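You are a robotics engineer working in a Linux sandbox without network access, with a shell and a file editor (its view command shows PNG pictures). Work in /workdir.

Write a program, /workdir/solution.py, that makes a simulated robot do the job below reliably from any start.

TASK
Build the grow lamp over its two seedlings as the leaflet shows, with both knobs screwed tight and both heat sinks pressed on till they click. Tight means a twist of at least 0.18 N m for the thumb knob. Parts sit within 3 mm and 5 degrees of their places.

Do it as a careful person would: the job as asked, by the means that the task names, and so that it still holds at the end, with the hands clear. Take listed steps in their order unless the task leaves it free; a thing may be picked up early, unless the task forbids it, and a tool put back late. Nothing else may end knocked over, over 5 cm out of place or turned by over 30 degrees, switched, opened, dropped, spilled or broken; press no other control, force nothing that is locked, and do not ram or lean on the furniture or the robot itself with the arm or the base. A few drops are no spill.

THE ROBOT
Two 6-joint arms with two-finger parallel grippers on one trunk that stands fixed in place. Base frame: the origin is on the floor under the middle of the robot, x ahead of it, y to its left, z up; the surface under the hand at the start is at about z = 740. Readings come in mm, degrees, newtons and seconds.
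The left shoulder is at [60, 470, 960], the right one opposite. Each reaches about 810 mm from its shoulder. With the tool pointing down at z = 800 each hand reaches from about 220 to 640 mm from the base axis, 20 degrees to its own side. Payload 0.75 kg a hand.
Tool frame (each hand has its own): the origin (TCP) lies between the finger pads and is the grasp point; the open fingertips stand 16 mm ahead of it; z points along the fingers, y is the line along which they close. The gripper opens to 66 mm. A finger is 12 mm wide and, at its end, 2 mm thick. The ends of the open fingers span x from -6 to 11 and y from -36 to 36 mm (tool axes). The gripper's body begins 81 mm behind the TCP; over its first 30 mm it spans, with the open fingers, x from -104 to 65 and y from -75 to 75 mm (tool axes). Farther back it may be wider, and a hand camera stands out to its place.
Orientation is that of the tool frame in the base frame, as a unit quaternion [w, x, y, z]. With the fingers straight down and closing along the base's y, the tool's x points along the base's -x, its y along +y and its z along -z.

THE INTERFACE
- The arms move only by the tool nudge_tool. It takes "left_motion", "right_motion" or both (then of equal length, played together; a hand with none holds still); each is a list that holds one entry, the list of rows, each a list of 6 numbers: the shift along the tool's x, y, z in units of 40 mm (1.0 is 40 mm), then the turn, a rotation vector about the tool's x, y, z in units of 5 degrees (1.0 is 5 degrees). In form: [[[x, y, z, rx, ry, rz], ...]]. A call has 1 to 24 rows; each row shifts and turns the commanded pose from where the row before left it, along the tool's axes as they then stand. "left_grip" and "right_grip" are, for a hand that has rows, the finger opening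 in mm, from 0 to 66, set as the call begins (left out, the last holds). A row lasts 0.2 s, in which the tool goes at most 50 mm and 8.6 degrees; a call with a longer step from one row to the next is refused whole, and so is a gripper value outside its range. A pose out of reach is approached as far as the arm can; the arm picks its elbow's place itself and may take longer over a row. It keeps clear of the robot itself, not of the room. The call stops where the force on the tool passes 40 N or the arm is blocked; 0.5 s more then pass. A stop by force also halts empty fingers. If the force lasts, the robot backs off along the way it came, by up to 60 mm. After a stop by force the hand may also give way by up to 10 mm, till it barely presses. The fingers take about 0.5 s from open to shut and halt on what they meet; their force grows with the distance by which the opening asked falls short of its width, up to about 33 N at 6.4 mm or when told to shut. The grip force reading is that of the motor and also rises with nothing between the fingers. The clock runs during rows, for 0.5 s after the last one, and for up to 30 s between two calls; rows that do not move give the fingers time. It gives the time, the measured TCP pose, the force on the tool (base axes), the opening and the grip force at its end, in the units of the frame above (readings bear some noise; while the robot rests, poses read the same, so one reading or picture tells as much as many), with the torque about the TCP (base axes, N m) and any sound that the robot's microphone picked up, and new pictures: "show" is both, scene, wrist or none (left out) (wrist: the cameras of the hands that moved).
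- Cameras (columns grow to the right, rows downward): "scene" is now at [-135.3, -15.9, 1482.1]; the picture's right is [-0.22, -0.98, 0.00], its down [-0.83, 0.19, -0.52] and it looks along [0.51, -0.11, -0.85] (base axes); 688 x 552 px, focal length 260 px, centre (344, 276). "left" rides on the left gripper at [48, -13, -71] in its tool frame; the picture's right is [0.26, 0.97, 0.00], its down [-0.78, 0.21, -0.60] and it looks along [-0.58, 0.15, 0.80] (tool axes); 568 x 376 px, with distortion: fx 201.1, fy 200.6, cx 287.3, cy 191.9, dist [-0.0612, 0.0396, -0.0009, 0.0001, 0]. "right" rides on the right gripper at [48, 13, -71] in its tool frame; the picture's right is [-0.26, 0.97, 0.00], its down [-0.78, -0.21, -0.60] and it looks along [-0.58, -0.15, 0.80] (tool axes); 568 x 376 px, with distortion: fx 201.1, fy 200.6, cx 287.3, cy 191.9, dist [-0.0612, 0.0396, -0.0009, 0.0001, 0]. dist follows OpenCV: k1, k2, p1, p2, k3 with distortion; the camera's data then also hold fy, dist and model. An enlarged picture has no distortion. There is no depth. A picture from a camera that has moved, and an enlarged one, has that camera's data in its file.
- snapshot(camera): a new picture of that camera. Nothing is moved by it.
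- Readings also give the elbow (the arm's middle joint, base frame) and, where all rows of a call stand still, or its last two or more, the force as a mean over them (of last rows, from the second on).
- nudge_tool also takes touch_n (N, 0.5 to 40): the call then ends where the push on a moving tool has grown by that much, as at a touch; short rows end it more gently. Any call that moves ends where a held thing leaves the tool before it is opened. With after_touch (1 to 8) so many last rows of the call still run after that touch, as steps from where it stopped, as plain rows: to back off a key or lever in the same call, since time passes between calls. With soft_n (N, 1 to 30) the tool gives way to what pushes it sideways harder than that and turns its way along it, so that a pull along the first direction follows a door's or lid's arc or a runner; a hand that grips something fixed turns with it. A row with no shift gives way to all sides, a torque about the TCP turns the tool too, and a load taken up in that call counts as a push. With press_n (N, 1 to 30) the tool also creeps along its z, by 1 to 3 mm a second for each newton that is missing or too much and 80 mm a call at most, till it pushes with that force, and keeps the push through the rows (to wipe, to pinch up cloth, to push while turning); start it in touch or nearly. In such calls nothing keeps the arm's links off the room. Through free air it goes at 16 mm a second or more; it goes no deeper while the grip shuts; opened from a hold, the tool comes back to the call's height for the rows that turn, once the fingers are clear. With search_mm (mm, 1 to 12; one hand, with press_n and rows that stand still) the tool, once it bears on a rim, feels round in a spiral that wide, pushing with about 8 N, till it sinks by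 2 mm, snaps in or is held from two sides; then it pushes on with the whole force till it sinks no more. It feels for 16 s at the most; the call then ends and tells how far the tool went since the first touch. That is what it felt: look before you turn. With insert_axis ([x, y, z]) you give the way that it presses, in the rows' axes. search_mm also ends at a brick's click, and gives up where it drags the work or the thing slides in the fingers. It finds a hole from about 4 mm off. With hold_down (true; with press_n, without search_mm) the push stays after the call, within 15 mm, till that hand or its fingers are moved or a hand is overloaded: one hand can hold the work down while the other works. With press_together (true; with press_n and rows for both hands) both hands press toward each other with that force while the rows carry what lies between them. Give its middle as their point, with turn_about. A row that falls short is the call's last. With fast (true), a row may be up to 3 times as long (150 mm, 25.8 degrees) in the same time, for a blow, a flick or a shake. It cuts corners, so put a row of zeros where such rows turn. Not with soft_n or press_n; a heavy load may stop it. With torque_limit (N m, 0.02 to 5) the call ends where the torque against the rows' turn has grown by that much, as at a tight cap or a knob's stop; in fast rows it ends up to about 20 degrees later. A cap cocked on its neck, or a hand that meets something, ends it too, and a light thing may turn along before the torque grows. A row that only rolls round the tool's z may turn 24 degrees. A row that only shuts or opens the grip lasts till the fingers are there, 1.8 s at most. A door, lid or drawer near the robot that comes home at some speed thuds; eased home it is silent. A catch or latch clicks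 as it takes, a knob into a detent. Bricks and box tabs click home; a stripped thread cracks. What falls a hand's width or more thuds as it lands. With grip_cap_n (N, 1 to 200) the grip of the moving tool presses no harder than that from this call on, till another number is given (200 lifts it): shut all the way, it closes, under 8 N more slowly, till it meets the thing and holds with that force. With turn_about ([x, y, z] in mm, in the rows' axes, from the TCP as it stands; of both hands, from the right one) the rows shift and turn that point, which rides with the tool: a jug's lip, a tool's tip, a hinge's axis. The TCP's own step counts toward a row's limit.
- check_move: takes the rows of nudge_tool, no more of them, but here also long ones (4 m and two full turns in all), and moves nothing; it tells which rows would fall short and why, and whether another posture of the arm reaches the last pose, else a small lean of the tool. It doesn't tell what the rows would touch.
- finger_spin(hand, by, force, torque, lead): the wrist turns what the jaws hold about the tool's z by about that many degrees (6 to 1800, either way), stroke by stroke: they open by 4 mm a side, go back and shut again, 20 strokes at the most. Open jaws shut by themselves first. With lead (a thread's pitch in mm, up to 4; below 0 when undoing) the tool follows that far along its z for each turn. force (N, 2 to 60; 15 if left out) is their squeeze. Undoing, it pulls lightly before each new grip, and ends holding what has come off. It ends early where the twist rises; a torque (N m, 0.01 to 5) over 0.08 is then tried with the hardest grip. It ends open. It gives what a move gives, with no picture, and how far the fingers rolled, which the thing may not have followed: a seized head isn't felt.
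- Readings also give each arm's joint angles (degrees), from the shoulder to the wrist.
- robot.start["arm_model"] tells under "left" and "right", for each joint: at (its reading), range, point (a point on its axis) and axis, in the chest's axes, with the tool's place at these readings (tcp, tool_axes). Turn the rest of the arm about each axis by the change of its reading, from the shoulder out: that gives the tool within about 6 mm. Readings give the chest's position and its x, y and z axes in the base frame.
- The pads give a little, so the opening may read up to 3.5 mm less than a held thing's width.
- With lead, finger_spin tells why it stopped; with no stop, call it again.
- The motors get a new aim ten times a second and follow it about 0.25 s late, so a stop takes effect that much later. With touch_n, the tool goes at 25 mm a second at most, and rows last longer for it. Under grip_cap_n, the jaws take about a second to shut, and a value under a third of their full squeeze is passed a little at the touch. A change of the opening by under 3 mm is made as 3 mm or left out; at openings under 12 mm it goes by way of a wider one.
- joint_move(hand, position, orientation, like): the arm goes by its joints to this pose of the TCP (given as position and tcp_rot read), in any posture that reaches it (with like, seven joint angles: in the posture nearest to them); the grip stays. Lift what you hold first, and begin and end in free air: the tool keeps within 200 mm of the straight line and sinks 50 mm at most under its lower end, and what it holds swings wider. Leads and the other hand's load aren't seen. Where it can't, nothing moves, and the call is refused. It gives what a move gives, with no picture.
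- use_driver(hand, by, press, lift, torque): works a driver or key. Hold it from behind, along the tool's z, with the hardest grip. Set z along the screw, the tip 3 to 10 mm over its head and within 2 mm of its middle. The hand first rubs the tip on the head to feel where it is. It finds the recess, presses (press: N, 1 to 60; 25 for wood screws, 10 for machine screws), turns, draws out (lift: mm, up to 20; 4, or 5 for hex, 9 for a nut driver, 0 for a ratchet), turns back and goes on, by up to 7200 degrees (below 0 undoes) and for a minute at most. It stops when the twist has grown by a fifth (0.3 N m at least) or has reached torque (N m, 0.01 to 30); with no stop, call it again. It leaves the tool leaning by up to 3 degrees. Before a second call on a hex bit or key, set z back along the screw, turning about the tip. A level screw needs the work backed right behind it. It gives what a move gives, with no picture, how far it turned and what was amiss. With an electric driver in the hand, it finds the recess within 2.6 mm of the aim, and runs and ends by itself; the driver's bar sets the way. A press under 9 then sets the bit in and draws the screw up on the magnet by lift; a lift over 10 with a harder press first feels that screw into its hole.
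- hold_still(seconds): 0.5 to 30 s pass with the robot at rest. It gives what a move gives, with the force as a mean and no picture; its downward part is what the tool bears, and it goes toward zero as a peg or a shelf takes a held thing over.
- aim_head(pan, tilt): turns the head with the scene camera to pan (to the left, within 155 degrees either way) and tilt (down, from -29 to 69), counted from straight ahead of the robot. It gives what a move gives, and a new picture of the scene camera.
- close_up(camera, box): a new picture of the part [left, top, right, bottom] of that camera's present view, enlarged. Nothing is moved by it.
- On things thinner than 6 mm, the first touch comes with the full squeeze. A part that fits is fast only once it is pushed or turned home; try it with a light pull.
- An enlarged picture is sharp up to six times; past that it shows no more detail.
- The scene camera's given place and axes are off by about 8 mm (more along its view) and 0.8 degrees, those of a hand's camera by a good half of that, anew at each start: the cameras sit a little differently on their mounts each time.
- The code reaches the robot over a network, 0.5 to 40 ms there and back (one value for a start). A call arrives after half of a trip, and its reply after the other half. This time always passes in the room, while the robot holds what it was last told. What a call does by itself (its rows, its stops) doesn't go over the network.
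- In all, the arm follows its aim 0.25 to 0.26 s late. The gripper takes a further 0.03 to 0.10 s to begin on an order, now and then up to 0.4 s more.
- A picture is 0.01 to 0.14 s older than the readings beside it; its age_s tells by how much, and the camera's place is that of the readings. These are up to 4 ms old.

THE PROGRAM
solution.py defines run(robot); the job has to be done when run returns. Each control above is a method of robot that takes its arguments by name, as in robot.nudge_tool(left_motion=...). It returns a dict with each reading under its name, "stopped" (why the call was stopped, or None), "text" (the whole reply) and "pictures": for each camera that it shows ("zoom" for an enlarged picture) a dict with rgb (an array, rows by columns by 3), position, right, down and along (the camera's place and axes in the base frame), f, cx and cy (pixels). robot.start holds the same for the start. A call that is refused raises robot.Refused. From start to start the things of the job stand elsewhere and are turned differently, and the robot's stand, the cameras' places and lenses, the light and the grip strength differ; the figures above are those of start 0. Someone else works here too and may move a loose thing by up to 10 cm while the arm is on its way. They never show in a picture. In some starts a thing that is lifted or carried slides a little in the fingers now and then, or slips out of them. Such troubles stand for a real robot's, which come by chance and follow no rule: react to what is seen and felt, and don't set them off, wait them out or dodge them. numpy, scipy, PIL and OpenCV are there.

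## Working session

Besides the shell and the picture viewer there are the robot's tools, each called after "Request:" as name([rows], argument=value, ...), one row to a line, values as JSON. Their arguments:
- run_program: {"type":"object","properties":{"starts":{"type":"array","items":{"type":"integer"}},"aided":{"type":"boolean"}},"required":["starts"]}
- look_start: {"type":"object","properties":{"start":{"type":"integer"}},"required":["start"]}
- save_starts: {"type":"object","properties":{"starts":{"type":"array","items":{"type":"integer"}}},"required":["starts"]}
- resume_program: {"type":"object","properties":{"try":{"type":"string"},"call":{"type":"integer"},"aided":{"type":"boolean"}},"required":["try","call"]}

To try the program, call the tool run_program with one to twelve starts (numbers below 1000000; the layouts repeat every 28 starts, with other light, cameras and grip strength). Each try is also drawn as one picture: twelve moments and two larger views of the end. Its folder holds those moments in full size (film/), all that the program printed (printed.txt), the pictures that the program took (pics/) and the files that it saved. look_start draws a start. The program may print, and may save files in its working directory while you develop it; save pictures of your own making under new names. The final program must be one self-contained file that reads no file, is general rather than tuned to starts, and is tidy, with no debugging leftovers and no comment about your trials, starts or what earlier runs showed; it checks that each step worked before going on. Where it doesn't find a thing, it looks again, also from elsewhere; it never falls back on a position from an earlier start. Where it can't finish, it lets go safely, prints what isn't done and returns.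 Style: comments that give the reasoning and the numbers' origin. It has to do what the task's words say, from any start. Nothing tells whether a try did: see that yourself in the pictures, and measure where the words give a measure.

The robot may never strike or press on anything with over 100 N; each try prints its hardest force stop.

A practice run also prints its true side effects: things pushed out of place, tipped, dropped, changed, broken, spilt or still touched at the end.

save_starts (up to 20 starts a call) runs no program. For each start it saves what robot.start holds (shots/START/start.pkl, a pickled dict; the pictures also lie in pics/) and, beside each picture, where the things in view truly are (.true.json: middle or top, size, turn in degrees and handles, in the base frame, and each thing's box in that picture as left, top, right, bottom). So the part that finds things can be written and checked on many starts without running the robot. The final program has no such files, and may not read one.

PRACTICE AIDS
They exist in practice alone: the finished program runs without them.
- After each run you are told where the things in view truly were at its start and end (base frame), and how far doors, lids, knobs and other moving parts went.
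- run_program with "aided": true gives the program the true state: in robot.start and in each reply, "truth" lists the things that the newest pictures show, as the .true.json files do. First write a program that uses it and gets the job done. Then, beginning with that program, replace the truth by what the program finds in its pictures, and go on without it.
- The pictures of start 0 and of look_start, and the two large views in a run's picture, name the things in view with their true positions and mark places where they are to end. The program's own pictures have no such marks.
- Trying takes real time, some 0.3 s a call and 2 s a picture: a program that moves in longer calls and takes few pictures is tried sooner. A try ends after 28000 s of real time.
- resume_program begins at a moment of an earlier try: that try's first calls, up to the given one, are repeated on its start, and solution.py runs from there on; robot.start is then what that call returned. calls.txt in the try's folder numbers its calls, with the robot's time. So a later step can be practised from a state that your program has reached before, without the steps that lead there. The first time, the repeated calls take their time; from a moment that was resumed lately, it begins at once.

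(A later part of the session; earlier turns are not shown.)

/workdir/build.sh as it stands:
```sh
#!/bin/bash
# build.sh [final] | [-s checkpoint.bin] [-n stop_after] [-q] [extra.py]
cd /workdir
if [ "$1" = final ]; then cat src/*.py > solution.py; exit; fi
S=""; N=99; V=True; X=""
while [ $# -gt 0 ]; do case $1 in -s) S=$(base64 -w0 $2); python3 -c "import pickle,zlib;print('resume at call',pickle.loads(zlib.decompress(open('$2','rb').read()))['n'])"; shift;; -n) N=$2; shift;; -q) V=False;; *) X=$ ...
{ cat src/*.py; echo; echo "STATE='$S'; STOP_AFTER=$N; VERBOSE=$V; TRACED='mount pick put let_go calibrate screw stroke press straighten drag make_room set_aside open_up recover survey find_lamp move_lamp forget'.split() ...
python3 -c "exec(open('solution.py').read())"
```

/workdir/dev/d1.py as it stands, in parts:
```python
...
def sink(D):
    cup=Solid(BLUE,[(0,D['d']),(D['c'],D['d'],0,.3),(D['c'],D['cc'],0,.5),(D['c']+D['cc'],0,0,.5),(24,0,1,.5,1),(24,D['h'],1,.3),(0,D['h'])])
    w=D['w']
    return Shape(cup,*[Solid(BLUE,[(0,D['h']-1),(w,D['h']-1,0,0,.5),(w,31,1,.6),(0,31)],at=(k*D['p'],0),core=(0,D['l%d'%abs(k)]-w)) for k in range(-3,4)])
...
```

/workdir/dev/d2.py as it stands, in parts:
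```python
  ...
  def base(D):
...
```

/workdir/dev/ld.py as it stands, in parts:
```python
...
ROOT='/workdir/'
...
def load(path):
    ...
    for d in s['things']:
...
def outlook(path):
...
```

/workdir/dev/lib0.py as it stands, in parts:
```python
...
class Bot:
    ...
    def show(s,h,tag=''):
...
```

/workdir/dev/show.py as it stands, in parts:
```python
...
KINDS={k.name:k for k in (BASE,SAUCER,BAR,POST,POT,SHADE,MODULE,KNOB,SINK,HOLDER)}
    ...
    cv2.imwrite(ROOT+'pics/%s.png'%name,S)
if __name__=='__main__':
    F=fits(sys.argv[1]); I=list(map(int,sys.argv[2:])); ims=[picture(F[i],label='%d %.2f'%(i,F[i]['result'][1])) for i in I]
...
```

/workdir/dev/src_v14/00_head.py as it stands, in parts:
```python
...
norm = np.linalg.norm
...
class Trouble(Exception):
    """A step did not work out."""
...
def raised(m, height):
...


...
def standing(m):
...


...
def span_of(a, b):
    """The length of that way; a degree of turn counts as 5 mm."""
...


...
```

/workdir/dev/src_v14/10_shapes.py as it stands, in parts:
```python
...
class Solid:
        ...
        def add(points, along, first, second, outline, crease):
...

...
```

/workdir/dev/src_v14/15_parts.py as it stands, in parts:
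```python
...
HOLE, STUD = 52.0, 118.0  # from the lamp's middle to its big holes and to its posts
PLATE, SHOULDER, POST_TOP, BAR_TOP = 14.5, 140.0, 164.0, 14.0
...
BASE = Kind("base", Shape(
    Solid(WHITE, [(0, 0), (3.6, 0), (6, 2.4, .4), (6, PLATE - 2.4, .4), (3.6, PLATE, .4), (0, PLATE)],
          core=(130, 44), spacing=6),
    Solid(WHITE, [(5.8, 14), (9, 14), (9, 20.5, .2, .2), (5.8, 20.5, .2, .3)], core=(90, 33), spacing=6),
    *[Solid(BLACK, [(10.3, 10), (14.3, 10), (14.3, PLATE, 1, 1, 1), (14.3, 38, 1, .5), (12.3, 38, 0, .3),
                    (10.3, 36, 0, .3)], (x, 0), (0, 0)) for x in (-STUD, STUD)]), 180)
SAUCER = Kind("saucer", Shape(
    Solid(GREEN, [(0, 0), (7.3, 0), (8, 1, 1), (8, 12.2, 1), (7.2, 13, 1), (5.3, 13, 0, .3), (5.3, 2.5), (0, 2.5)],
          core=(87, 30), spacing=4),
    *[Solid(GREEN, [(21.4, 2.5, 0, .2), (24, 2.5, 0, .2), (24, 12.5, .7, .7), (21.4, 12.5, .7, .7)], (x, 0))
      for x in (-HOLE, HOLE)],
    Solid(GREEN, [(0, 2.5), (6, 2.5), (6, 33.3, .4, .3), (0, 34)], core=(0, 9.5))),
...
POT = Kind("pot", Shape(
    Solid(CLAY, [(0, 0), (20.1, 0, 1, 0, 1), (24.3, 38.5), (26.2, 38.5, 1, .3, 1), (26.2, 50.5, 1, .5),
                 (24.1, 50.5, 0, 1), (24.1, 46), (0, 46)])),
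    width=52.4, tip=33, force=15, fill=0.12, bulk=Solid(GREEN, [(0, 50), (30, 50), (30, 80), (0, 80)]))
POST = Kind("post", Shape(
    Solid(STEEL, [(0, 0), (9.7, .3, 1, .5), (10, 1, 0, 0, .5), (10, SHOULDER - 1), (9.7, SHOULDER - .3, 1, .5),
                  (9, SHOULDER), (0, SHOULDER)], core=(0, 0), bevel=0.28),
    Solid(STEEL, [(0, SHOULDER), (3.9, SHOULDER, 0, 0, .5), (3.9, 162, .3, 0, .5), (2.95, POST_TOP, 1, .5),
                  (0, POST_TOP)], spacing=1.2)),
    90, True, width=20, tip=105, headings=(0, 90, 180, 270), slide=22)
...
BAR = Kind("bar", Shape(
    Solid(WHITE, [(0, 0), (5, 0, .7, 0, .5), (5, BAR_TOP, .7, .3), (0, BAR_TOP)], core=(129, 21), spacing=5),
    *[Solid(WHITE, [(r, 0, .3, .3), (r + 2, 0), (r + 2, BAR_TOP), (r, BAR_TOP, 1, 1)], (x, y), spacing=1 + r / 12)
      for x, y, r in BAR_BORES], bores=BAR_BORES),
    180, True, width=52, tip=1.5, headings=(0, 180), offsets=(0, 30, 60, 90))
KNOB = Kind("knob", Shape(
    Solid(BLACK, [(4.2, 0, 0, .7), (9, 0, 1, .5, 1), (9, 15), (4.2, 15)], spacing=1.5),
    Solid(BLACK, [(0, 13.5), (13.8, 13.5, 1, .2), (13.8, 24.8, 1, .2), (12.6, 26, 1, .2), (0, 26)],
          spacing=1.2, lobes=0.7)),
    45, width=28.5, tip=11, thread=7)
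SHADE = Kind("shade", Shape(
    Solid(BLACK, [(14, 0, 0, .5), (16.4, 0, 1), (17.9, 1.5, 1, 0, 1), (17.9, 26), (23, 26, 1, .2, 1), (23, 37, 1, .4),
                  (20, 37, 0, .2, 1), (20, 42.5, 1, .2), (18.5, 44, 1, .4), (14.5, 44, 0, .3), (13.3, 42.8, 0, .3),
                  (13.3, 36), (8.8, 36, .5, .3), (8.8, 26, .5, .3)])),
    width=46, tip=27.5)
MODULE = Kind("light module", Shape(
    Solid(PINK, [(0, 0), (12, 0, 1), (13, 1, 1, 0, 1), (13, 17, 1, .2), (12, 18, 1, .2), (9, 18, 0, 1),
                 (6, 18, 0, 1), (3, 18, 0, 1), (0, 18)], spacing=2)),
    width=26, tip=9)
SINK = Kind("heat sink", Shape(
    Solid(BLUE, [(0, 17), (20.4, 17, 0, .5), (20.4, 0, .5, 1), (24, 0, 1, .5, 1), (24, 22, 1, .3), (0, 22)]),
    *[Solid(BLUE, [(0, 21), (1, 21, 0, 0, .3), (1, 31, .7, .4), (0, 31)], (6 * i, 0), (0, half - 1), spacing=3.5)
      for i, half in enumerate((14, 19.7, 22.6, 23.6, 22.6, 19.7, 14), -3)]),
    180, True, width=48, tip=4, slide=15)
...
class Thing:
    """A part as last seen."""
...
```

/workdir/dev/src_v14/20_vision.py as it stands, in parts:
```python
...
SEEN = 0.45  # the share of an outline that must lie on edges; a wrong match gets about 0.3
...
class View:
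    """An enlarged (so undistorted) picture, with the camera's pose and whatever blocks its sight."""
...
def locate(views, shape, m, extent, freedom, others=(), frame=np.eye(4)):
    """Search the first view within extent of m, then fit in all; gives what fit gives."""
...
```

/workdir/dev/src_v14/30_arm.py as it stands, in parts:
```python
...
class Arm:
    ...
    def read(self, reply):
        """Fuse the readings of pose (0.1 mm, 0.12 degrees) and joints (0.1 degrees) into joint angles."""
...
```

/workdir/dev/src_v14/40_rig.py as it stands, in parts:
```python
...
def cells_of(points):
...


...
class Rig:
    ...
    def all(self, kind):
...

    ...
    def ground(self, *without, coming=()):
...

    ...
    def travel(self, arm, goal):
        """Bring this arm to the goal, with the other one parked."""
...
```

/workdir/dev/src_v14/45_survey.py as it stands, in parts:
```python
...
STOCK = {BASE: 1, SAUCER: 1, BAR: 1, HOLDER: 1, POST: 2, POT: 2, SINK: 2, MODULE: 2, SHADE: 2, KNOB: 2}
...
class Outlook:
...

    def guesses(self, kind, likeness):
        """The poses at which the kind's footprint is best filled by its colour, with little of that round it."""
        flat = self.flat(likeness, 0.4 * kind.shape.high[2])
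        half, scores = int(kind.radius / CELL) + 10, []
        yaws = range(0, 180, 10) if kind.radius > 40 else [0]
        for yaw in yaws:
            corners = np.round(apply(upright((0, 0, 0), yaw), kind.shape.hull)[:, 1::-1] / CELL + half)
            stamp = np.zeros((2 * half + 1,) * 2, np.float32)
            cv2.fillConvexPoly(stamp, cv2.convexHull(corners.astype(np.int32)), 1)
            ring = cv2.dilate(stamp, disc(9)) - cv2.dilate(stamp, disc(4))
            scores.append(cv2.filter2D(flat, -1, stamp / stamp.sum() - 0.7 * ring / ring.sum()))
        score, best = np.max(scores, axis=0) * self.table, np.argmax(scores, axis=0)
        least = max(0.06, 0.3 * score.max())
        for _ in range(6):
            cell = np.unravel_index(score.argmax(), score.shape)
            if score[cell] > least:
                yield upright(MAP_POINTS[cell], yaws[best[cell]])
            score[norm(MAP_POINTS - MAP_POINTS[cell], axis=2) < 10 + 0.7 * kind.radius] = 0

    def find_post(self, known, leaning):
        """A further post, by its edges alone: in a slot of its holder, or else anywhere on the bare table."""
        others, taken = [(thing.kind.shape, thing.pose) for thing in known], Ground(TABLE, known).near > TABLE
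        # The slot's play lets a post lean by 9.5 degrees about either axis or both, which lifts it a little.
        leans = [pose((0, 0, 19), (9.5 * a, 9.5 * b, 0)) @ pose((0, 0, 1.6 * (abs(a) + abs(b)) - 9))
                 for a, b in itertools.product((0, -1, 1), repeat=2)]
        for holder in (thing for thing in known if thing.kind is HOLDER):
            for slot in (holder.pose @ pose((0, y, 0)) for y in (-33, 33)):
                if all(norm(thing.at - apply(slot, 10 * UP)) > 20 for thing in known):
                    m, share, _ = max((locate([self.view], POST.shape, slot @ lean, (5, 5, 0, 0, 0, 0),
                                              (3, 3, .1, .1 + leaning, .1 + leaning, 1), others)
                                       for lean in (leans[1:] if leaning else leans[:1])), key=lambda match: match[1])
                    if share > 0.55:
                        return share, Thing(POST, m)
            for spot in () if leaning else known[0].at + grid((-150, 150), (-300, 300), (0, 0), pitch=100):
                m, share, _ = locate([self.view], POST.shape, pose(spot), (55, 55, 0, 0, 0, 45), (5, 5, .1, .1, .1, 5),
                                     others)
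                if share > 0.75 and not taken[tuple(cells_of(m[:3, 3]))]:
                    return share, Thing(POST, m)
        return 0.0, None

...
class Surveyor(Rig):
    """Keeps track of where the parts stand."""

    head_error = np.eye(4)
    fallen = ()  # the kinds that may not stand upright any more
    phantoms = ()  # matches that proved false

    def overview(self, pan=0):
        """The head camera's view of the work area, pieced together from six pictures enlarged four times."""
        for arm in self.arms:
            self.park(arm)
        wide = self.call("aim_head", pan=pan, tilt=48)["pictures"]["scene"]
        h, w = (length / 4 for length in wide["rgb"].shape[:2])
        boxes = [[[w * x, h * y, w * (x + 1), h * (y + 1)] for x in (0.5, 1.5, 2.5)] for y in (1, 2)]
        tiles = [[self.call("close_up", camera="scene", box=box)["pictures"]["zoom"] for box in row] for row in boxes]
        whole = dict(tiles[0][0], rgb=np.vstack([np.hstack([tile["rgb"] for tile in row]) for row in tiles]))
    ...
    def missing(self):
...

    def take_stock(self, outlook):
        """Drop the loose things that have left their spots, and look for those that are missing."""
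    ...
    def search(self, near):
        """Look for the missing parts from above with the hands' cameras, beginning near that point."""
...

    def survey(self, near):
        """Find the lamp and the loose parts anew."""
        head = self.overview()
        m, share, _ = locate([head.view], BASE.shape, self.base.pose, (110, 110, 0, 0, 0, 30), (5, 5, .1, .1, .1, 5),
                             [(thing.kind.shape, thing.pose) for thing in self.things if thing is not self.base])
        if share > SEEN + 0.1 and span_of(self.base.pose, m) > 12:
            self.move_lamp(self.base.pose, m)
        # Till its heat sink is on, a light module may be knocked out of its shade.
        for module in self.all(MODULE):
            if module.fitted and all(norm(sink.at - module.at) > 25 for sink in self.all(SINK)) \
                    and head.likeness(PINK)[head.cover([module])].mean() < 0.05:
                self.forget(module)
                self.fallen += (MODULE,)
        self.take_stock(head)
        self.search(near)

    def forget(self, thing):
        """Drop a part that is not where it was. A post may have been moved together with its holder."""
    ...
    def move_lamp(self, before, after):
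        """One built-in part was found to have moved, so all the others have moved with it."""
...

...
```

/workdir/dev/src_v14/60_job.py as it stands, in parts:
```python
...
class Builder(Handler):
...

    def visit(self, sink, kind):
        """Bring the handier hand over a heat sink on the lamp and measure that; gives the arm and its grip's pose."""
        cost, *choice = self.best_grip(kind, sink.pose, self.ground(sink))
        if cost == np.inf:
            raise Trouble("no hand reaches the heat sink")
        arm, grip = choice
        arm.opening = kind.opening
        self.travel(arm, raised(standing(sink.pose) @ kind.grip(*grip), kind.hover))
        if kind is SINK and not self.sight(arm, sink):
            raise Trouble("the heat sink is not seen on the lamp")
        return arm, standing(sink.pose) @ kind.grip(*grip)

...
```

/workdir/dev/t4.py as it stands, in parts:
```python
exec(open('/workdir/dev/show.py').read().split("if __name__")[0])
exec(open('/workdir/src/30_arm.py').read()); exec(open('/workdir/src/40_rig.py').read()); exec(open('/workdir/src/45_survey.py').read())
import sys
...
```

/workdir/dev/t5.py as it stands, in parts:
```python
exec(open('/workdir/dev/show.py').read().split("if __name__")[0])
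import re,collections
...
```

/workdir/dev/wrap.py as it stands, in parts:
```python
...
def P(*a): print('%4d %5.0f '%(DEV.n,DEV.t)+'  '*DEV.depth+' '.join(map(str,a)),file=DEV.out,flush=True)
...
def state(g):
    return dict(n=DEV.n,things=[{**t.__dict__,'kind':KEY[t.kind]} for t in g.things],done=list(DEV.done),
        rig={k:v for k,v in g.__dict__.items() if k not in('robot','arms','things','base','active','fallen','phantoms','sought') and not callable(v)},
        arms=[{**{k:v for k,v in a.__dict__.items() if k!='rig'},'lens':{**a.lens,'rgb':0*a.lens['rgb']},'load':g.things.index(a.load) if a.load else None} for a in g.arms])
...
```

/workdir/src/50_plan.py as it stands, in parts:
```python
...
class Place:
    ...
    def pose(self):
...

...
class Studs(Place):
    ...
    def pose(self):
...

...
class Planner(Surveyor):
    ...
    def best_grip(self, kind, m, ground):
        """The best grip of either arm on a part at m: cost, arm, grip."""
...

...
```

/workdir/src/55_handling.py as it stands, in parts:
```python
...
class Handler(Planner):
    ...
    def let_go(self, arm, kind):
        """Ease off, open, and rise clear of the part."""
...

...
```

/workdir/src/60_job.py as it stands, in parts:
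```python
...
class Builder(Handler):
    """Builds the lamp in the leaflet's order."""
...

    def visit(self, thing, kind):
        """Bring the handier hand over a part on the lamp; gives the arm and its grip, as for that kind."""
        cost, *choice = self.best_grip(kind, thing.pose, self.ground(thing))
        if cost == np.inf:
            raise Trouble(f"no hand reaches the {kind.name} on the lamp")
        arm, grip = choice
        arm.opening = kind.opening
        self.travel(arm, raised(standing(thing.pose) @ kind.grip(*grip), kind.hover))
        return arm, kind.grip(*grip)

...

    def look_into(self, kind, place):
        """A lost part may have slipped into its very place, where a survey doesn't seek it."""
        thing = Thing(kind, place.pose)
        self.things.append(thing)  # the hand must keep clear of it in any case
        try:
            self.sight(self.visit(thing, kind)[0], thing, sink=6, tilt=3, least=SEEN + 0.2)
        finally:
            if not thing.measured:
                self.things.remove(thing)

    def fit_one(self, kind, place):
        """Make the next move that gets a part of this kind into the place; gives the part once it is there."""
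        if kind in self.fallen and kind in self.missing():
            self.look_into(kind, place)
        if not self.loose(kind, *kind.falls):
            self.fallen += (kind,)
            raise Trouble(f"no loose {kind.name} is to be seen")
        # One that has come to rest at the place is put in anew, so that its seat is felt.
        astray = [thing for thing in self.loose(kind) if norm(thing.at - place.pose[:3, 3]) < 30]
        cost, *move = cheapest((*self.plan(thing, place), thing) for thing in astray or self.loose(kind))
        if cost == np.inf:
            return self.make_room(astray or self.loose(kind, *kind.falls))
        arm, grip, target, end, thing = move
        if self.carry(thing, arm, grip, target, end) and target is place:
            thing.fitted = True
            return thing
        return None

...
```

```bash
cd /workdir; for s in 100 107; do echo == $s; awk '/LOST post/{p=1} p' runs/045_start$s/out.txt | grep -v "stock#.*gone () new ()" | grep -v "fit#" | cut -c1-170 | head -48; done
```

```text
== 100
 321   515   LOST post
 321   515   recover
 324   520     survey [443.84 175.79 944.52]
 354   751       stock#14 gone () new (post/90[958 223 740]) missing ()
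 354   751   plan_righting post/90[958 223 740] -> (inf)
 354   751   plan post[650 279 750] place[442 178 754] -> (4.33,L,(270,20,0),place[442 178 754],(270,20,0))
 354   751   pick L post[650 279 750] (270,20,0)
 364   770   put L place[442 178 754] (270,20,0)
 370   779       TROUBLE the left hand does not get to its place
 370   779   recover
 372   782     put L spot[280  60 740] (270,20,0)
 380   795     let_go L post
 384   799     survey [445.31 186.7  912.9 ]
 392   804       move_lamp [446.1  59.5 740.9] [431.2  21.5 741.1]
 392   804   plan_righting post/90[958 223 740] -> (inf)
 392   804   EMPTY post
 392   804   look_into post place[409 138 755]
 394   810   FALSE MATCH
 394   810   plan post[274  62 742] place[409 138 755] -> (0.40,L,(270,0,0),place[409 138 755],(180,0,0))
 394   810   pick L post[274  62 742] (270,0,0)
 403   824   put L place[409 138 755] (180,0,0)
 418   844     tap L place[410 138 755] [409.2 137.8 875.4] -> 6.44
 418   844   let_go L post
 425   848     forget post[420 138 761]
 425   848     TROUBLE the post is not seen where it was put
 425   848   recover
 428   853     survey [415.89 137.6  950.25]
 436   858       move_lamp [432.1  22.1 740.5] [420.1  22.9 740.6]
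 436   858       stock#16 gone () new (post/90[391 229 740]) missing ()
 436   858   plan_righting post/90[958 223 740] -> (inf)
 436   858   plan_righting post/90[391 229 740] -> (5.83,L,(180,0,0),post/90,[0. 0. 0.],spot[360 200 740])
 436   858   pick L post/90[391 229 740] (180,0,0)
 443   890   put L spot[360 200 740] (-179.52,nan,0)
 450   901   let_go L post/90
 453   904   plan_righting post/90[958 223 740] -> (inf)
 453   904   plan_righting post/90[360 198 740] -> (16.67,L,(180,40,0),post,[10.   0.  82.2],spot[300 300 740])
 453   904   pick L post/90[360 198 740] (180,40,0)
 463   920   put L spot[300 300 740] (-179.96,nan,0)
 471   933   let_go L post
 474   937   plan_righting post/90[958 223 740] -> (inf)
 474   937   plan post[300 301 740] place[387 136 755] -> (0.30,L,(180,0,0),place[387 136 755],(180,0,0))
 474   937   pick L post[300 301 740] (180,0,0)
 482   950   put L place[387 136 755] (180,0,0)
 494   961     TROUBLE the place for the post is not seen
 494   961   recover
 496   964     put L spot[280  60 740] (270,0,0)
 497   969       !! nudge_tool None ['heard: thud, thud, thud, thud']
 497   969       TROUBLE something has fallen
== 107
 274   462   LOST post
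 274   462   recover
 278   467     survey [438.06 152.11 953.23]
 291   530       stock#8 gone () new (post/90[ 751 -121  741]) missing ()
 291   530   plan_righting post/90[ 751 -121  741] -> (inf)
 291   530   plan post[611 294 750] place[434 154 755] -> (1.61,L,(180,5,0),place[434 154 755],(180,5,0))
 291   530   pick L post[611 294 750] (180,5,0)
 299   574   put L place[434 154 755] (180,5,0)
 300   578     TROUBLE the post slipped out of the fingers
 300   578   recover
 303   582     survey [460.82 134.2  938.71]
 311   587       stock#9 gone () new (post[492 138 741]) missing ()
 311   587   plan_righting post/90[ 751 -121  741] -> (inf)
 311   587   plan post[492 138 741] place[434 154 755] -> (0.72,L,(0,0,0),place[434 154 755],(270,0,0))
 311   587   pick L post[492 138 741] (0,0,0)
 313   612     forget post[492 138 741]
 313   612     survey [492.11 138.47 740.51]
 321   618       stock#10 gone () new (post[492 138 741]) missing ()
 321   618   -> False
 321   618   plan_righting post/90[ 751 -121  741] -> (inf)
 321   618   plan post[492 138 741] place[434 154 755] -> (0.72,L,(0,0,0),place[434 154 755],(270,0,0))
 321   618   pick L post[492 138 741] (0,0,0)
 323   644     forget post[492 138 741]
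 323   644     survey [492.19 138.48 740.51]
 331   650       stock#11 gone () new (post[492 138 741]) missing ()
 331   650   -> False
 331   650   plan_righting post/90[ 751 -121  741] -> (inf)
 331   650   plan post[492 138 741] place[434 154 755] -> (0.72,L,(0,0,0),place[434 154 755],(270,0,0))
 331   650   pick L post[492 138 741] (0,0,0)
 333   678     forget post[492 138 741]
 333   678     survey [492.17 138.47 740.51]
 341   684       stock#12 gone () new (post[492 138 741]) missing ()
 341   684   -> False
 341   684   plan_righting post/90[ 751 -121  741] -> (inf)
 341   684   plan post[492 138 741] place[434 154 755] -> (0.72,L,(0,0,0),place[434 154 755],(270,0,0))
 341   684   pick L post[492 138 741] (0,0,0)
 343   710     forget post[492 138 741]
 343   710     survey [492.04 138.48 740.51]
 351   716       stock#13 gone () new (post[492 138 741]) missing ()
 351   716   -> False
 351   716   plan_righting post/90[ 751 -121  741] -> (inf)
 351   716   plan post[492 138 741] place[434 154 755] -> (0.72,L,(0,0,0),place[434 154 755],(270,0,0))
 351   716   pick L post[492 138 741] (0,0,0)
 353   741     forget post[492 138 741]
 353   741     survey [492.15 138.47 740.51]
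 361   747       stock#14 gone () new (post[492 138 741]) missing ()
 361   747   -> False
 361   747   plan_righting post/90[ 751 -121  741] -> (inf)
```

```bash
cd /workdir; sed -n 1,30p dev/show.py; cat dev/st.py; cat > dev/t6.py <<'EOF'
exec(open('/workdir/dev/show.py').read().split("if __name__")[0])
import collections
R=collections.defaultdict(list)
def probe(v,kind,m,known):
    f,share,_=locate([v],kind.shape,m,(8,8,0,0,0,0),(5,5,1,.1,.1,1),[(k.shape,p) for k,p in known]); return share
n=0
for fn in sorted(glob.glob(ROOT+'runs/0[34]*_start*/stock_*.pkl')):
    if int(fn.split('_')[-1][:-4])<3: continue
    d=pickle.load(open(fn,'rb')); T=[(KINDS[k],p,f) for k,p,f,o in d['things']]
    if sum(f for _,_,f in T)<2 or abs(d['camera'][2,3]-1480)>80 or '045' in fn: continue
    v=View(dict(rgb=cv2.imdecode(d['rgb'],1),f=d['f'],cx=d['middle'][0]+.5,cy=d['middle'][1]+.5),d['camera']); n+=1
    fitted=[(k,p) for k,p,f in T if f]; base=fitted[0][1]
    # the last fitted kind as a positive, the next free place as a negative
    order=[SAUCER,POT,POST,BAR,KNOB,SHADE,MODULE,SINK]; top=PLATE+SHOULDER
    places=[(SAUCER,0,PLATE)]+[(POT,s*HOLE,PLATE+2.5) for s in(1,-1)]+[(POST,s*STUD,PLATE) for s in(1,-1)]+[(BAR,0,top)]+[(KNOB,s*STUD,top+BAR_TOP) for s in(1,-1)]+[(SHADE,s*HOLE,top-12) for s in(1,-1)]+[(MODULE,s*HOLE,top+25) for s in(1,-1)]+[(SINK,s*HOLE,top+25) for s in(1,-1)]
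    last=max(order.index(k) for k,p in fitted[1:])
    for k,x,z in places:
        if order.index(k) not in(last,last+1): continue
        m=base@pose((x,0,z)); there=[p for kk,p,f in T if kk is k and norm(p[:3,3]-m[:3,3])<25]
        known=[(kk,p) for kk,p,f in T if not any(p is q for q in there)]
        if order.index(k)==last+1 and sum(kk is order[last] for kk,p in fitted)<STOCK[order[last]]: continue
        R[k.name,bool(there)].append((round(probe(v,k,m,known),2),fn.split('/')[-2][:12]+fn.split('_')[-1][:-4]))
print(n)
for k in sorted(R):
    r=sorted(R[k]); print(k,len(r),'median',r[len(r)//2][0],r[:4] if k[1] else r[-4:])
EOF
export OMP_NUM_THREADS=1; time python3 dev/t6.py
```

```text
# show.py run i j k... : overlays of fits
exec(open('/workdir/dev/base.py').read()); exec(src('15'))
KINDS={k.name:k for k in (BASE,SAUCER,BAR,POST,POT,SHADE,MODULE,KNOB,SINK,HOLDER)}
KINDS.update({'%s/%d'%(k.name,round(tilt_of(f.shape.frame))):f for k in list(KINDS.values()) for f in k.falls})
def rundir(r): return sorted(glob.glob(ROOT+'runs/%s*'%r))[0]
def fits(run): return pickle.load(open(rundir(run)+'/fits.pkl','rb'))
def view_of(d):
    v=View(dict(rgb=cv2.imdecode(d['png'],1),f=d['f'],cx=d['middle'][0]+.5,cy=d['middle'][1]+.5),d['camera']); v.blocked=cv2.imdecode(d['blocked'],0); v.tool=d['tool']; return v
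def others_of(d): return [(KINDS[k].shape,m) for k,m in d['others']]
def picture(d,m=None,label='',crop=False):
    im=draw(view_of(d),[(KINDS[d['kind']].shape,d['result'][0] if m is None else m)],2,.6,others_of(d),crop); cv2.putText(im,label,(5,30),0,1,(0,0,255),2); return im
def grid_sheet(ims,cols=3,w=500,name='a'):
    h=w*376//568; S=np.zeros((-(-len(ims)//cols)*h,cols*w,3),np.uint8)
    for i,im in enumerate(ims):
        s=min(w/im.shape[1],h/im.shape[0]); im=cv2.resize(im,None,fx=s,fy=s,interpolation=cv2.INTER_AREA)[:h,:w]; S[i//cols*h:i//cols*h+im.shape[0],i%cols*w:i%cols*w+im.shape[1]]=im
    cv2.imwrite(ROOT+'pics/%s.png'%name,S)
if __name__=='__main__':
    F=fits(sys.argv[1]); I=list(map(int,sys.argv[2:])); ims=[picture(F[i],label='%d %.2f'%(i,F[i]['result'][1])) for i in I]
    grid_sheet(ims,*((2,720) if len(I)<=4 else (3,500)))
exec(open('/workdir/dev/ld.py').read())
ims=[cv2.imdecode(pickle.load(open(ROOT+'runs/'+p,'rb'))['rgb'],1)[...,::-1] for p in sys.argv[1:]]
ims=[cv2.resize(im,(1400,int(1400*im.shape[0]/im.shape[1]))) if len(ims)==1 else cv2.resize(im,(1000,int(1000*im.shape[0]/im.shape[1]))) for im in ims]
cv2.imwrite(ROOT+'pics/a.png',np.vstack(ims))Traceback (most recent call last):
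  File "/workdir/dev/t6.py", line 21, in <module>
    if order.index(k)==last+1 and sum(kk is order[last] for kk,p in fitted)<STOCK[order[last]]: continue
                                                                            ^^^^^
NameError: name 'STOCK' is not defined

real	0m1.027s
user	0m0.765s
sys	0m0.206s
```

```bash
cd /workdir; sed -i 's/<STOCK\[order\[last\]\]/<(1 if order[last] in (SAUCER,BAR) else 2)/' dev/t6.py; export OMP_NUM_THREADS=1; time python3 dev/t6.py
```

```text
196
('bar', False) 13 median 0.1 [(np.float64(0.12), '030_start583'), (np.float64(0.13), '030_start508'), (np.float64(0.13), '031_start413'), (np.float64(0.17), '037_start824')]
('bar', True) 2 median 0.93 [(np.float64(0.92), '035_start613'), (np.float64(0.93), '036_start764')]
('heat sink', False) 6 median 0.24 [(np.float64(0.23), '040_start923'), (np.float64(0.24), '035_start614'), (np.float64(0.31), '040_start954'), (np.float64(0.32), '040_start904')]
('heat sink', True) 6 median 0.97 [(np.float64(0.92), '031_start405'), (np.float64(0.92), '031_start405'), (np.float64(0.95), '040_start904'), (np.float64(0.97), '035_start614')]
('knob', False) 9 median 0.15 [(np.float64(0.17), '035_start613'), (np.float64(0.22), '036_start764'), (np.float64(0.26), '031_start488'), (np.float64(0.26), '036_start764')]
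('knob', True) 9 median 0.86 [(np.float64(0.63), '044_start1083'), (np.float64(0.69), '044_start1083'), (np.float64(0.73), '031_start425'), (np.float64(0.84), '031_start425')]
('light module', False) 1 median 0.38 [(np.float64(0.38), '036_start704')]
('light module', True) 3 median 0.91 [(np.float64(0.37), '040_start954'), (np.float64(0.91), '040_start954'), (np.float64(0.94), '036_start704')]
('post', False) 61 median 0.23 [(np.float64(0.78), '044_start10021'), (np.float64(0.78), '044_start10025'), (np.float64(0.78), '044_start10028'), (np.float64(0.8), '044_start1005')]
('post', True) 37 median 0.92 [(np.float64(0.13), '030_start5814'), (np.float64(0.13), '030_start5836'), (np.float64(0.15), '030_start5825'), (np.float64(0.15), '030_start583')]
('pot', False) 189 median 0.2 [(np.float64(0.69), '044_start1074'), (np.float64(0.69), '044_start10740'), (np.float64(0.69), '044_start10751'), (np.float64(0.7), '044_start10718')]
('pot', True) 121 median 0.77 [(np.float64(0.63), '044_start10715'), (np.float64(0.63), '044_start10729'), (np.float64(0.64), '031_start4337'), (np.float64(0.64), '039_start8235')]
('saucer', True) 60 median 0.83 [(np.float64(0.66), '030_start513'), (np.float64(0.67), '031_start434'), (np.float64(0.67), '035_start433'), (np.float64(0.68), '031_start576')]
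('shade', False) 5 median 0.16 [(np.float64(0.15), '044_start1083'), (np.float64(0.16), '036_start714'), (np.float64(0.22), '031_start425'), (np.float64(0.25), '031_start425')]
('shade', True) 1 median 0.89 [(np.float64(0.89), '036_start714')]
real	0m58.567s
user	0m54.545s
sys	0m4.836s
```

```bash
cd /workdir; sed -i "s/r=sorted(R\[k\]);/r=sorted((float(a),b) for a,b in R[k] if k[1] or b[:12] not in ('044_start100','044_start107'));/" dev/t6.py; export OMP_NUM_THREADS=1; python3 dev/t6.py | grep -E "post|pot"; grep -h "mount\|TROUBLE" runs/030_start58/out.txt | head; grep -n "TROUBLE\|forget" runs/040_start95/out.txt | head
```

```text
('post', False) 55 median 0.23 [(0.28, '035_start6524'), (0.29, '030_start534'), (0.34, '031_start493'), (0.34, '039_start8111')]
('post', True) 37 median 0.92 [(0.13, '030_start5814'), (0.13, '030_start5836'), (0.15, '030_start5825'), (0.15, '030_start583')]
('pot', False) 177 median 0.2 [(0.33, '036_start703'), (0.35, '036_start685'), (0.38, '036_start683'), (0.38, '036_start684')]
('pot', True) 121 median 0.77 [(0.63, '044_start10715'), (0.63, '044_start10729'), (0.64, '031_start4337'), (0.64, '039_start8235')]
  46    88 mount saucer place[443 -21 754]
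  68   126 mount pot place[443  31 757]
  95   170 mount pot place[443 -74 756]
 143   243 mount post place[442  97 755]
 168   282 mount post place[ 444 -139  755]
 220   362 mount bar place[444 -21 895]
 356   576       TROUBLE the bar slipped out of the fingers
 511   924   TROUBLE no loose bar is to be seen
172: 225   385     TROUBLE the post does not come down on the table
448: 741  1260       TROUBLE the left hand does not get to its place
473: 748  1282       TROUBLE the heat sink does not come down on the table
497: 754  1301       TROUBLE the heat sink does not come down on the table
```

```bash
cd /workdir; cat > /tmp/ed.py <<'EOF'
def sub(f,a,b):
    s=open('src/'+f).read(); assert s.count(a)==1,(f,a,s.count(a)); open('src/'+f,'w').write(s.replace(a,b))
J,S,H='60_job.py','45_survey.py','55_handling.py'
s=open('src/'+J).read(); i=s.index('    def look_into('); j=s.index('    def fit_one(')
open('src/'+J,'w').write(s[:i]+s[j:])
sub(J,'''        if kind in self.fallen and kind in self.missing():
            self.look_into(kind, place)
''','''        self.goal = kind, place
''')
sub(J,'''    def visit(self, thing, kind):
        """Bring the handier hand over a part on the lamp; gives the arm and its grip, as for that kind."""
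        cost, *choice = self.best_grip(kind, thing.pose, self.ground(thing))
        if cost == np.inf:
            raise Trouble(f"no hand reaches the {kind.name} on the lamp")
        arm, grip = choice
        arm.opening = kind.opening
        self.travel(arm, raised(standing(thing.pose) @ kind.grip(*grip), kind.hover))
''','''    def visit(self, sink, kind):
        """Bring the handier hand over a heat sink on the lamp; gives the arm and its pose for that kind's grip."""
        cost, *choice = self.best_grip(kind, sink.pose, self.ground(sink))
        if cost == np.inf:
            raise Trouble("no hand reaches the heat sink")
        arm, grip = choice
        arm.opening = kind.opening
        self.travel(arm, raised(standing(sink.pose) @ kind.grip(*grip), kind.hover))
''')
sub(S,'''    phantoms = ()  # matches that proved false
''','''    phantoms = ()  # matches that proved false
    goal = None, None  # the kind of part that is being fitted, and its place
''')
sub(S,'''        self.take_stock(head)
        self.search(near)

    def forget''','''        # A lost part may have dropped into its very place, where the search for loose parts would miss it.
        kind, place = self.goal
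        if kind in self.missing() and all(norm(thing.at - place.pose[:3, 3]) > 30 for thing in self.all(kind)):
            m, share = self.match(head, kind, raised(place.pose, kind.thread), 8, 0)
            self.things += [Thing(kind, m)] * bool(share > SEEN + 0.1)
        self.take_stock(head)
        self.search(near)

    def forget''')
sub(S,'''        m, share, _ = locate([head.view], BASE.shape, self.base.pose, (110, 110, 0, 0, 0, 30), (5, 5, .1, .1, .1, 5),
                             [(thing.kind.shape, thing.pose) for thing in self.things if thing is not self.base])
        if share > SEEN + 0.1 and span_of(self.base.pose, m) > 12:
            self.move_lamp(self.base.pose, m)
''','''        m = self.spotted(head, self.base, 110, 30)
        if m is not None and span_of(self.base.pose, m) > 12:
            self.move_lamp(self.base.pose, m)
''')
sub(S,'''            m, share = self.match(head, kind, raised(place.pose, kind.thread), 8, 0)
            self.things += [Thing(kind, m)] * bool(share > SEEN + 0.1)
''','''            if (m := self.spotted(head, Thing(kind, raised(place.pose, kind.thread)), 8, 0)) is not None:
                self.things.append(Thing(kind, m))
''')
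sub(S,'''    def survey(self, near):
''','''    def spotted(self, outlook, thing, reach, spin):
        """The pose in which the thing is seen, within that shift and turn of its own, or None."""
        others = [(other.kind.shape, other.pose) for other in self.things if other is not thing]
        m, share, _ = locate([outlook.view], thing.kind.shape, thing.pose, (reach, reach, 0, 0, 0, spin),
                             (5, 5, .1, .1, .1, 5 if spin else .01), others)
        return m if share > SEEN + 0.1 else None

    def survey(self, near):
''')
sub(S,'''                if share > 0.75 and not taken[tuple(cells_of(m[:3, 3]))]:
''','''                if share > 0.75 and not taken[tuple(cells_of(m[:3, 3]))] and not self.disproved(POST, m):
''')
sub(S,'''            if not self.table[tuple(cells_of(m[:3, 3] - (8, 0, 0)))] or \\
                    any(thing.kind is kind and norm(thing.at - m[:3, 3]) < 15 for thing in self.phantoms):
''','''            if not self.table[tuple(cells_of(m[:3, 3] - (8, 0, 0)))] or self.disproved(kind, m):
''')
sub(S,'''    def guesses(self, kind, likeness):
''','''    def disproved(self, kind, m):
        return any(thing.kind is kind and norm(thing.at - m[:3, 3]) < 15 for thing in self.phantoms)

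    def guesses(self, kind, likeness):
''')
EOF
python3 /tmp/ed.py; sed -n '/def others/,/def vantages/p' src/40_rig.py; sed -n '/def spotted/,/def forget/p' src/45_survey.py; awk 'length>120' src/*.py
```

```text
    def others(self, thing):
        """The things that may stand in the way of a look at this one."""
        return [(other.kind.shape, other.pose) for other in self.things
                if other is not thing and norm((other.at - thing.at)[:2]) < 260]

    # ------------------------------------------------------------ calibration

    def vantages(self, arm, target, count, distances):
    def spotted(self, outlook, thing, reach, spin):
        """The pose in which the thing is seen, within that shift and turn of its own, or None."""
        others = [(other.kind.shape, other.pose) for other in self.things if other is not thing]
        m, share, _ = locate([outlook.view], thing.kind.shape, thing.pose, (reach, reach, 0, 0, 0, spin),
                             (5, 5, .1, .1, .1, 5 if spin else .01), others)
        return m if share > SEEN + 0.1 else None

    def survey(self, near):
        """Find the lamp and the loose parts anew."""
        head = self.overview()
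        m = self.spotted(head, self.base, 110, 30)
        if m is not None and span_of(self.base.pose, m) > 12:
            self.move_lamp(self.base.pose, m)
        # Till its heat sink is on, a light module may be knocked out of its shade.
        for module in self.all(MODULE):
            if module.fitted and all(norm(sink.at - module.at) > 25 for sink in self.all(SINK)) \
                    and head.likeness(PINK)[head.cover([module])].mean() < 0.05:
                self.forget(module)
                self.fallen += (MODULE,)
        # A lost part may have dropped into its very place, where the search for loose parts would miss it.
        kind, place = self.goal
        if kind in self.missing() and all(norm(thing.at - place.pose[:3, 3]) > 30 for thing in self.all(kind)):
            if (m := self.spotted(head, Thing(kind, raised(place.pose, kind.thread)), 8, 0)) is not None:
                self.things.append(Thing(kind, m))
        self.take_stock(head)
        self.search(near)

    def forget(self, thing):
```

```bash
cd /workdir; cat > /tmp/ed.py <<'EOF'
def sub(f,a,b):
    s=open('src/'+f).read(); assert s.count(a)==1,(f,a,s.count(a)); open('src/'+f,'w').write(s.replace(a,b))
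S='45_survey.py'
sub(S,'''            if (m := self.spotted(head, Thing(kind, raised(place.pose, kind.thread)), 8, 0)) is not None:
''','''            m = self.spotted(head, Thing(kind, raised(place.pose, kind.thread)), 8, 0)
            if m is not None and not head.disproved(kind, m):
''')
EOF
python3 /tmp/ed.py
cat > dev/e_in.py <<'EOF'
# each kind of part is lost once in its very place
_put=Builder.put
class D: lost=set()
def put(self,arm,place,grip):
    _put(self,arm,place,grip); thing=arm.load
    if place.carrier and thing.kind not in D.lost and not self.snapped:
        D.lost.add(thing.kind); self.let_go(arm,thing.kind); self.things.remove(thing); self.fallen+=(thing.kind,)
        P('LOST',thing.kind.name); raise Trouble('forced loss of the '+thing.kind.name)
Builder.put=put
EOF
./build.sh -q dev/e_in.py; awk 'length>120' src/*.py
```

```text
(no output)
```

Request:
run_program(starts=[100,107,110])

```text
start 100: the program ran to its end; ended at 184 s after 113 calls; force stops 0; side effects: none; picture: runs/046_start100/film.png
truly, at the start (base frame, mm): lamp base middle [434.0, 55.0, 759.0], turned -88.0 degrees; pot saucer middle [307.0, 78.0, 757.0], turned -84.0 degrees; lamp bar middle [562.0, 79.0, 747.0], turned -89.0 degrees; square post middle [569.0, 264.0, 832.0], turned -80.0 degrees; seedling pot middle [321.0, 331.0, 780.0], turned 137.0 degrees; lamp shade middle [590.0, -289.0, 762.0], turned 139.0 degrees; light module middle [493.0, 298.0, 749.0], turned -63.0 degrees; square post middle [634.0, 276.0, 832.0], turned -80.0 degrees; seedling pot middle [408.0, 258.0, 780.0], turned -172.0 degrees; lamp shade middle [408.0, -144.0, 762.0], turned 21.0 degrees; light module middle [293.0, -161.0, 749.0], turned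 -61.0 degrees; thumb knob middle [566.0, -149.0, 753.0], turned 100.0 degrees; heat sink middle [445.0, -230.0, 755.0], turned 165.0 degrees; thumb knob middle [353.0, -241.0, 753.0], turned -43.0 degrees; heat sink middle [338.0, -68.0, 755.0], turned 89.0 degrees; post holder middle [601.0, 270.0, 754.0], turned -80.0 degrees
truly, at the end (base frame, mm): lamp base middle [434.0, 56.0, 759.0], turned -88.0 degrees; pot saucer middle [434.0, 55.0, 771.0], turned -88.0 degrees; lamp bar middle [562.0, 79.0, 747.0], turned -89.0 degrees; square post middle [569.0, 264.0, 832.0], turned -80.0 degrees; seedling pot middle [321.0, 331.0, 780.0], turned 137.0 degrees; lamp shade middle [590.0, -289.0, 762.0], turned 139.0 degrees; light module middle [493.0, 298.0, 749.0], turned -63.0 degrees; square post middle [634.0, 276.0, 832.0], turned -80.0 degrees; seedling pot middle [408.0, 258.0, 780.0], turned -172.0 degrees; lamp shade middle [408.0, -144.0, 762.0], turned 21.0 degrees; light module middle [293.0, -161.0, 749.0], turned -61.0 degrees; thumb knob middle [566.0, -149.0, 753.0], turned 100.0 degrees; heat sink middle [445.0, -230.0, 755.0], turned 165.0 degrees; thumb knob middle [353.0, -241.0, 753.0], turned -43.0 degrees; heat sink middle [338.0, -68.0, 755.0], turned 89.0 degrees; float ring middle [315.0, -455.0, 747.0], turned 90.0 degrees
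truly, parts that move: brown carton right bottom flap turns from 90 (shut) to 0 (open) degrees: -0 at the start, -0 to -0 on the way, -0 at the end
Mishap: forced loss of the saucer
doubts [] fitted 2
FAILED PicklingError("Can't pickle <class '<run_path>.Kind'>: import of module '<run_path>' failed")

start 107: the program ran to its end; ended at 199 s after 115 calls; force stops 0; side effects: none; picture: runs/046_start107/film.png
truly, at the start (base frame, mm): lamp base middle [445.0, 41.0, 759.0], turned -84.0 degrees; pot saucer middle [325.0, 60.0, 757.0], turned -90.0 degrees; lamp bar middle [603.0, 47.0, 747.0], turned -91.0 degrees; square post middle [548.0, 263.0, 832.0], turned -61.0 degrees; seedling pot middle [347.0, 312.0, 780.0], turned -143.0 degrees; lamp shade middle [530.0, -159.0, 762.0], turned 116.0 degrees; light module middle [338.0, 240.0, 749.0], turned 36.0 degrees; square post middle [605.0, 295.0, 832.0], turned -61.0 degrees; seedling pot middle [459.0, 343.0, 780.0], turned -21.0 degrees; lamp shade middle [626.0, -251.0, 762.0], turned -14.0 degrees; light module middle [257.0, -34.0, 749.0], turned 74.0 degrees; thumb knob middle [501.0, -234.0, 753.0], turned -90.0 degrees; heat sink middle [299.0, -101.0, 755.0], turned 125.0 degrees; thumb knob middle [419.0, -140.0, 753.0], turned -97.0 degrees; heat sink middle [391.0, -228.0, 755.0], turned -21.0 degrees; filter cartridge middle [325.0, -352.0, 756.0], turned 90.0 degrees
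truly, at the end (base frame, mm): lamp base middle [445.0, 41.0, 759.0], turned -84.0 degrees; pot saucer middle [446.0, 40.0, 771.0], turned -84.0 degrees; lamp bar middle [603.0, 47.0, 747.0], turned -91.0 degrees; square post middle [548.0, 263.0, 832.0], turned -61.0 degrees; seedling pot middle [347.0, 312.0, 780.0], turned -143.0 degrees; lamp shade middle [530.0, -159.0, 762.0], turned 116.0 degrees; light module middle [338.0, 240.0, 749.0], turned 36.0 degrees; square post middle [605.0, 295.0, 832.0], turned -61.0 degrees; seedling pot middle [459.0, 343.0, 780.0], turned -21.0 degrees; lamp shade middle [626.0, -251.0, 762.0], turned -14.0 degrees; light module middle [257.0, -34.0, 749.0], turned 74.0 degrees; thumb knob middle [501.0, -234.0, 753.0], turned -90.0 degrees; heat sink middle [299.0, -101.0, 755.0], turned 125.0 degrees; thumb knob middle [419.0, -140.0, 753.0], turned -97.0 degrees; heat sink middle [391.0, -228.0, 755.0], turned -21.0 degrees; float ring middle [315.0, -455.0, 747.0], turned 90.0 degrees
truly, parts that move: brown carton right bottom flap turns from 90 (shut) to 0 (open) degrees: -0 at the start, -0 to -0 on the way, -0 at the end
Mishap: forced loss of the saucer
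doubts [] fitted 2
FAILED PicklingError("Can't pickle <class '<run_path>.Kind'>: import of module '<run_path>' failed")

start 110: the program ran to its end; ended at 225 s after 136 calls; force stops 0; side effects: none; picture: runs/046_start110/film.png
truly, at the start (base frame, mm): lamp base middle [435.0, 108.0, 759.0], turned -87.0 degrees; pot saucer middle [313.0, 110.0, 757.0], turned -91.0 degrees; lamp bar middle [541.0, 76.0, 747.0], turned -89.0 degrees; square post middle [521.0, 310.0, 832.0], turned -69.0 degrees; seedling pot middle [318.0, 379.0, 780.0], turned -116.0 degrees; lamp shade middle [403.0, -79.0, 762.0], turned 6.0 degrees; light module middle [267.0, 255.0, 749.0], turned 145.0 degrees; square post middle [583.0, 334.0, 832.0], turned -69.0 degrees; seedling pot middle [434.0, 340.0, 780.0], turned 122.0 degrees; lamp shade middle [284.0, -150.0, 762.0], turned 13.0 degrees; light module middle [414.0, -243.0, 749.0], turned -121.0 degrees; thumb knob middle [631.0, -134.0, 753.0], turned 66.0 degrees; heat sink middle [532.0, -133.0, 755.0], turned 128.0 degrees; thumb knob middle [441.0, -192.0, 753.0], turned 173.0 degrees; heat sink middle [328.0, -41.0, 755.0], turned 175.0 degrees; post holder middle [552.0, 322.0, 754.0], turned -69.0 degrees
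truly, at the end (base frame, mm): lamp base middle [435.0, 108.0, 759.0], turned -87.0 degrees; pot saucer middle [436.0, 107.0, 771.0], turned -87.0 degrees; lamp bar middle [541.0, 76.0, 747.0], turned -89.0 degrees; square post middle [521.0, 310.0, 832.0], turned -69.0 degrees; seedling pot middle [318.0, 379.0, 780.0], turned -116.0 degrees; lamp shade middle [403.0, -79.0, 762.0], turned 6.0 degrees; light module middle [267.0, 255.0, 749.0], turned 145.0 degrees; square post middle [583.0, 334.0, 832.0], turned -69.0 degrees; seedling pot middle [434.0, 340.0, 780.0], turned 122.0 degrees; lamp shade middle [284.0, -150.0, 762.0], turned 13.0 degrees; light module middle [414.0, -243.0, 749.0], turned -121.0 degrees; thumb knob middle [631.0, -134.0, 753.0], turned 66.0 degrees; heat sink middle [532.0, -133.0, 755.0], turned 128.0 degrees; thumb knob middle [441.0, -192.0, 753.0], turned 173.0 degrees; heat sink middle [328.0, -41.0, 755.0], turned 175.0 degrees; float ring middle [315.0, -405.0, 747.0], turned 90.0 degrees
Mishap: forced loss of the saucer
doubts [] fitted 2
FAILED PicklingError("Can't pickle <class '<run_path>.Kind'>: import of module '<run_path>' failed")
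```

```bash
cd /workdir; sed -i "s/'fallen','phantoms','sought')/'fallen','phantoms','sought','goal')/" dev/wrap.py; ./build.sh -q dev/e_in.py
```

```text
(no output)
```

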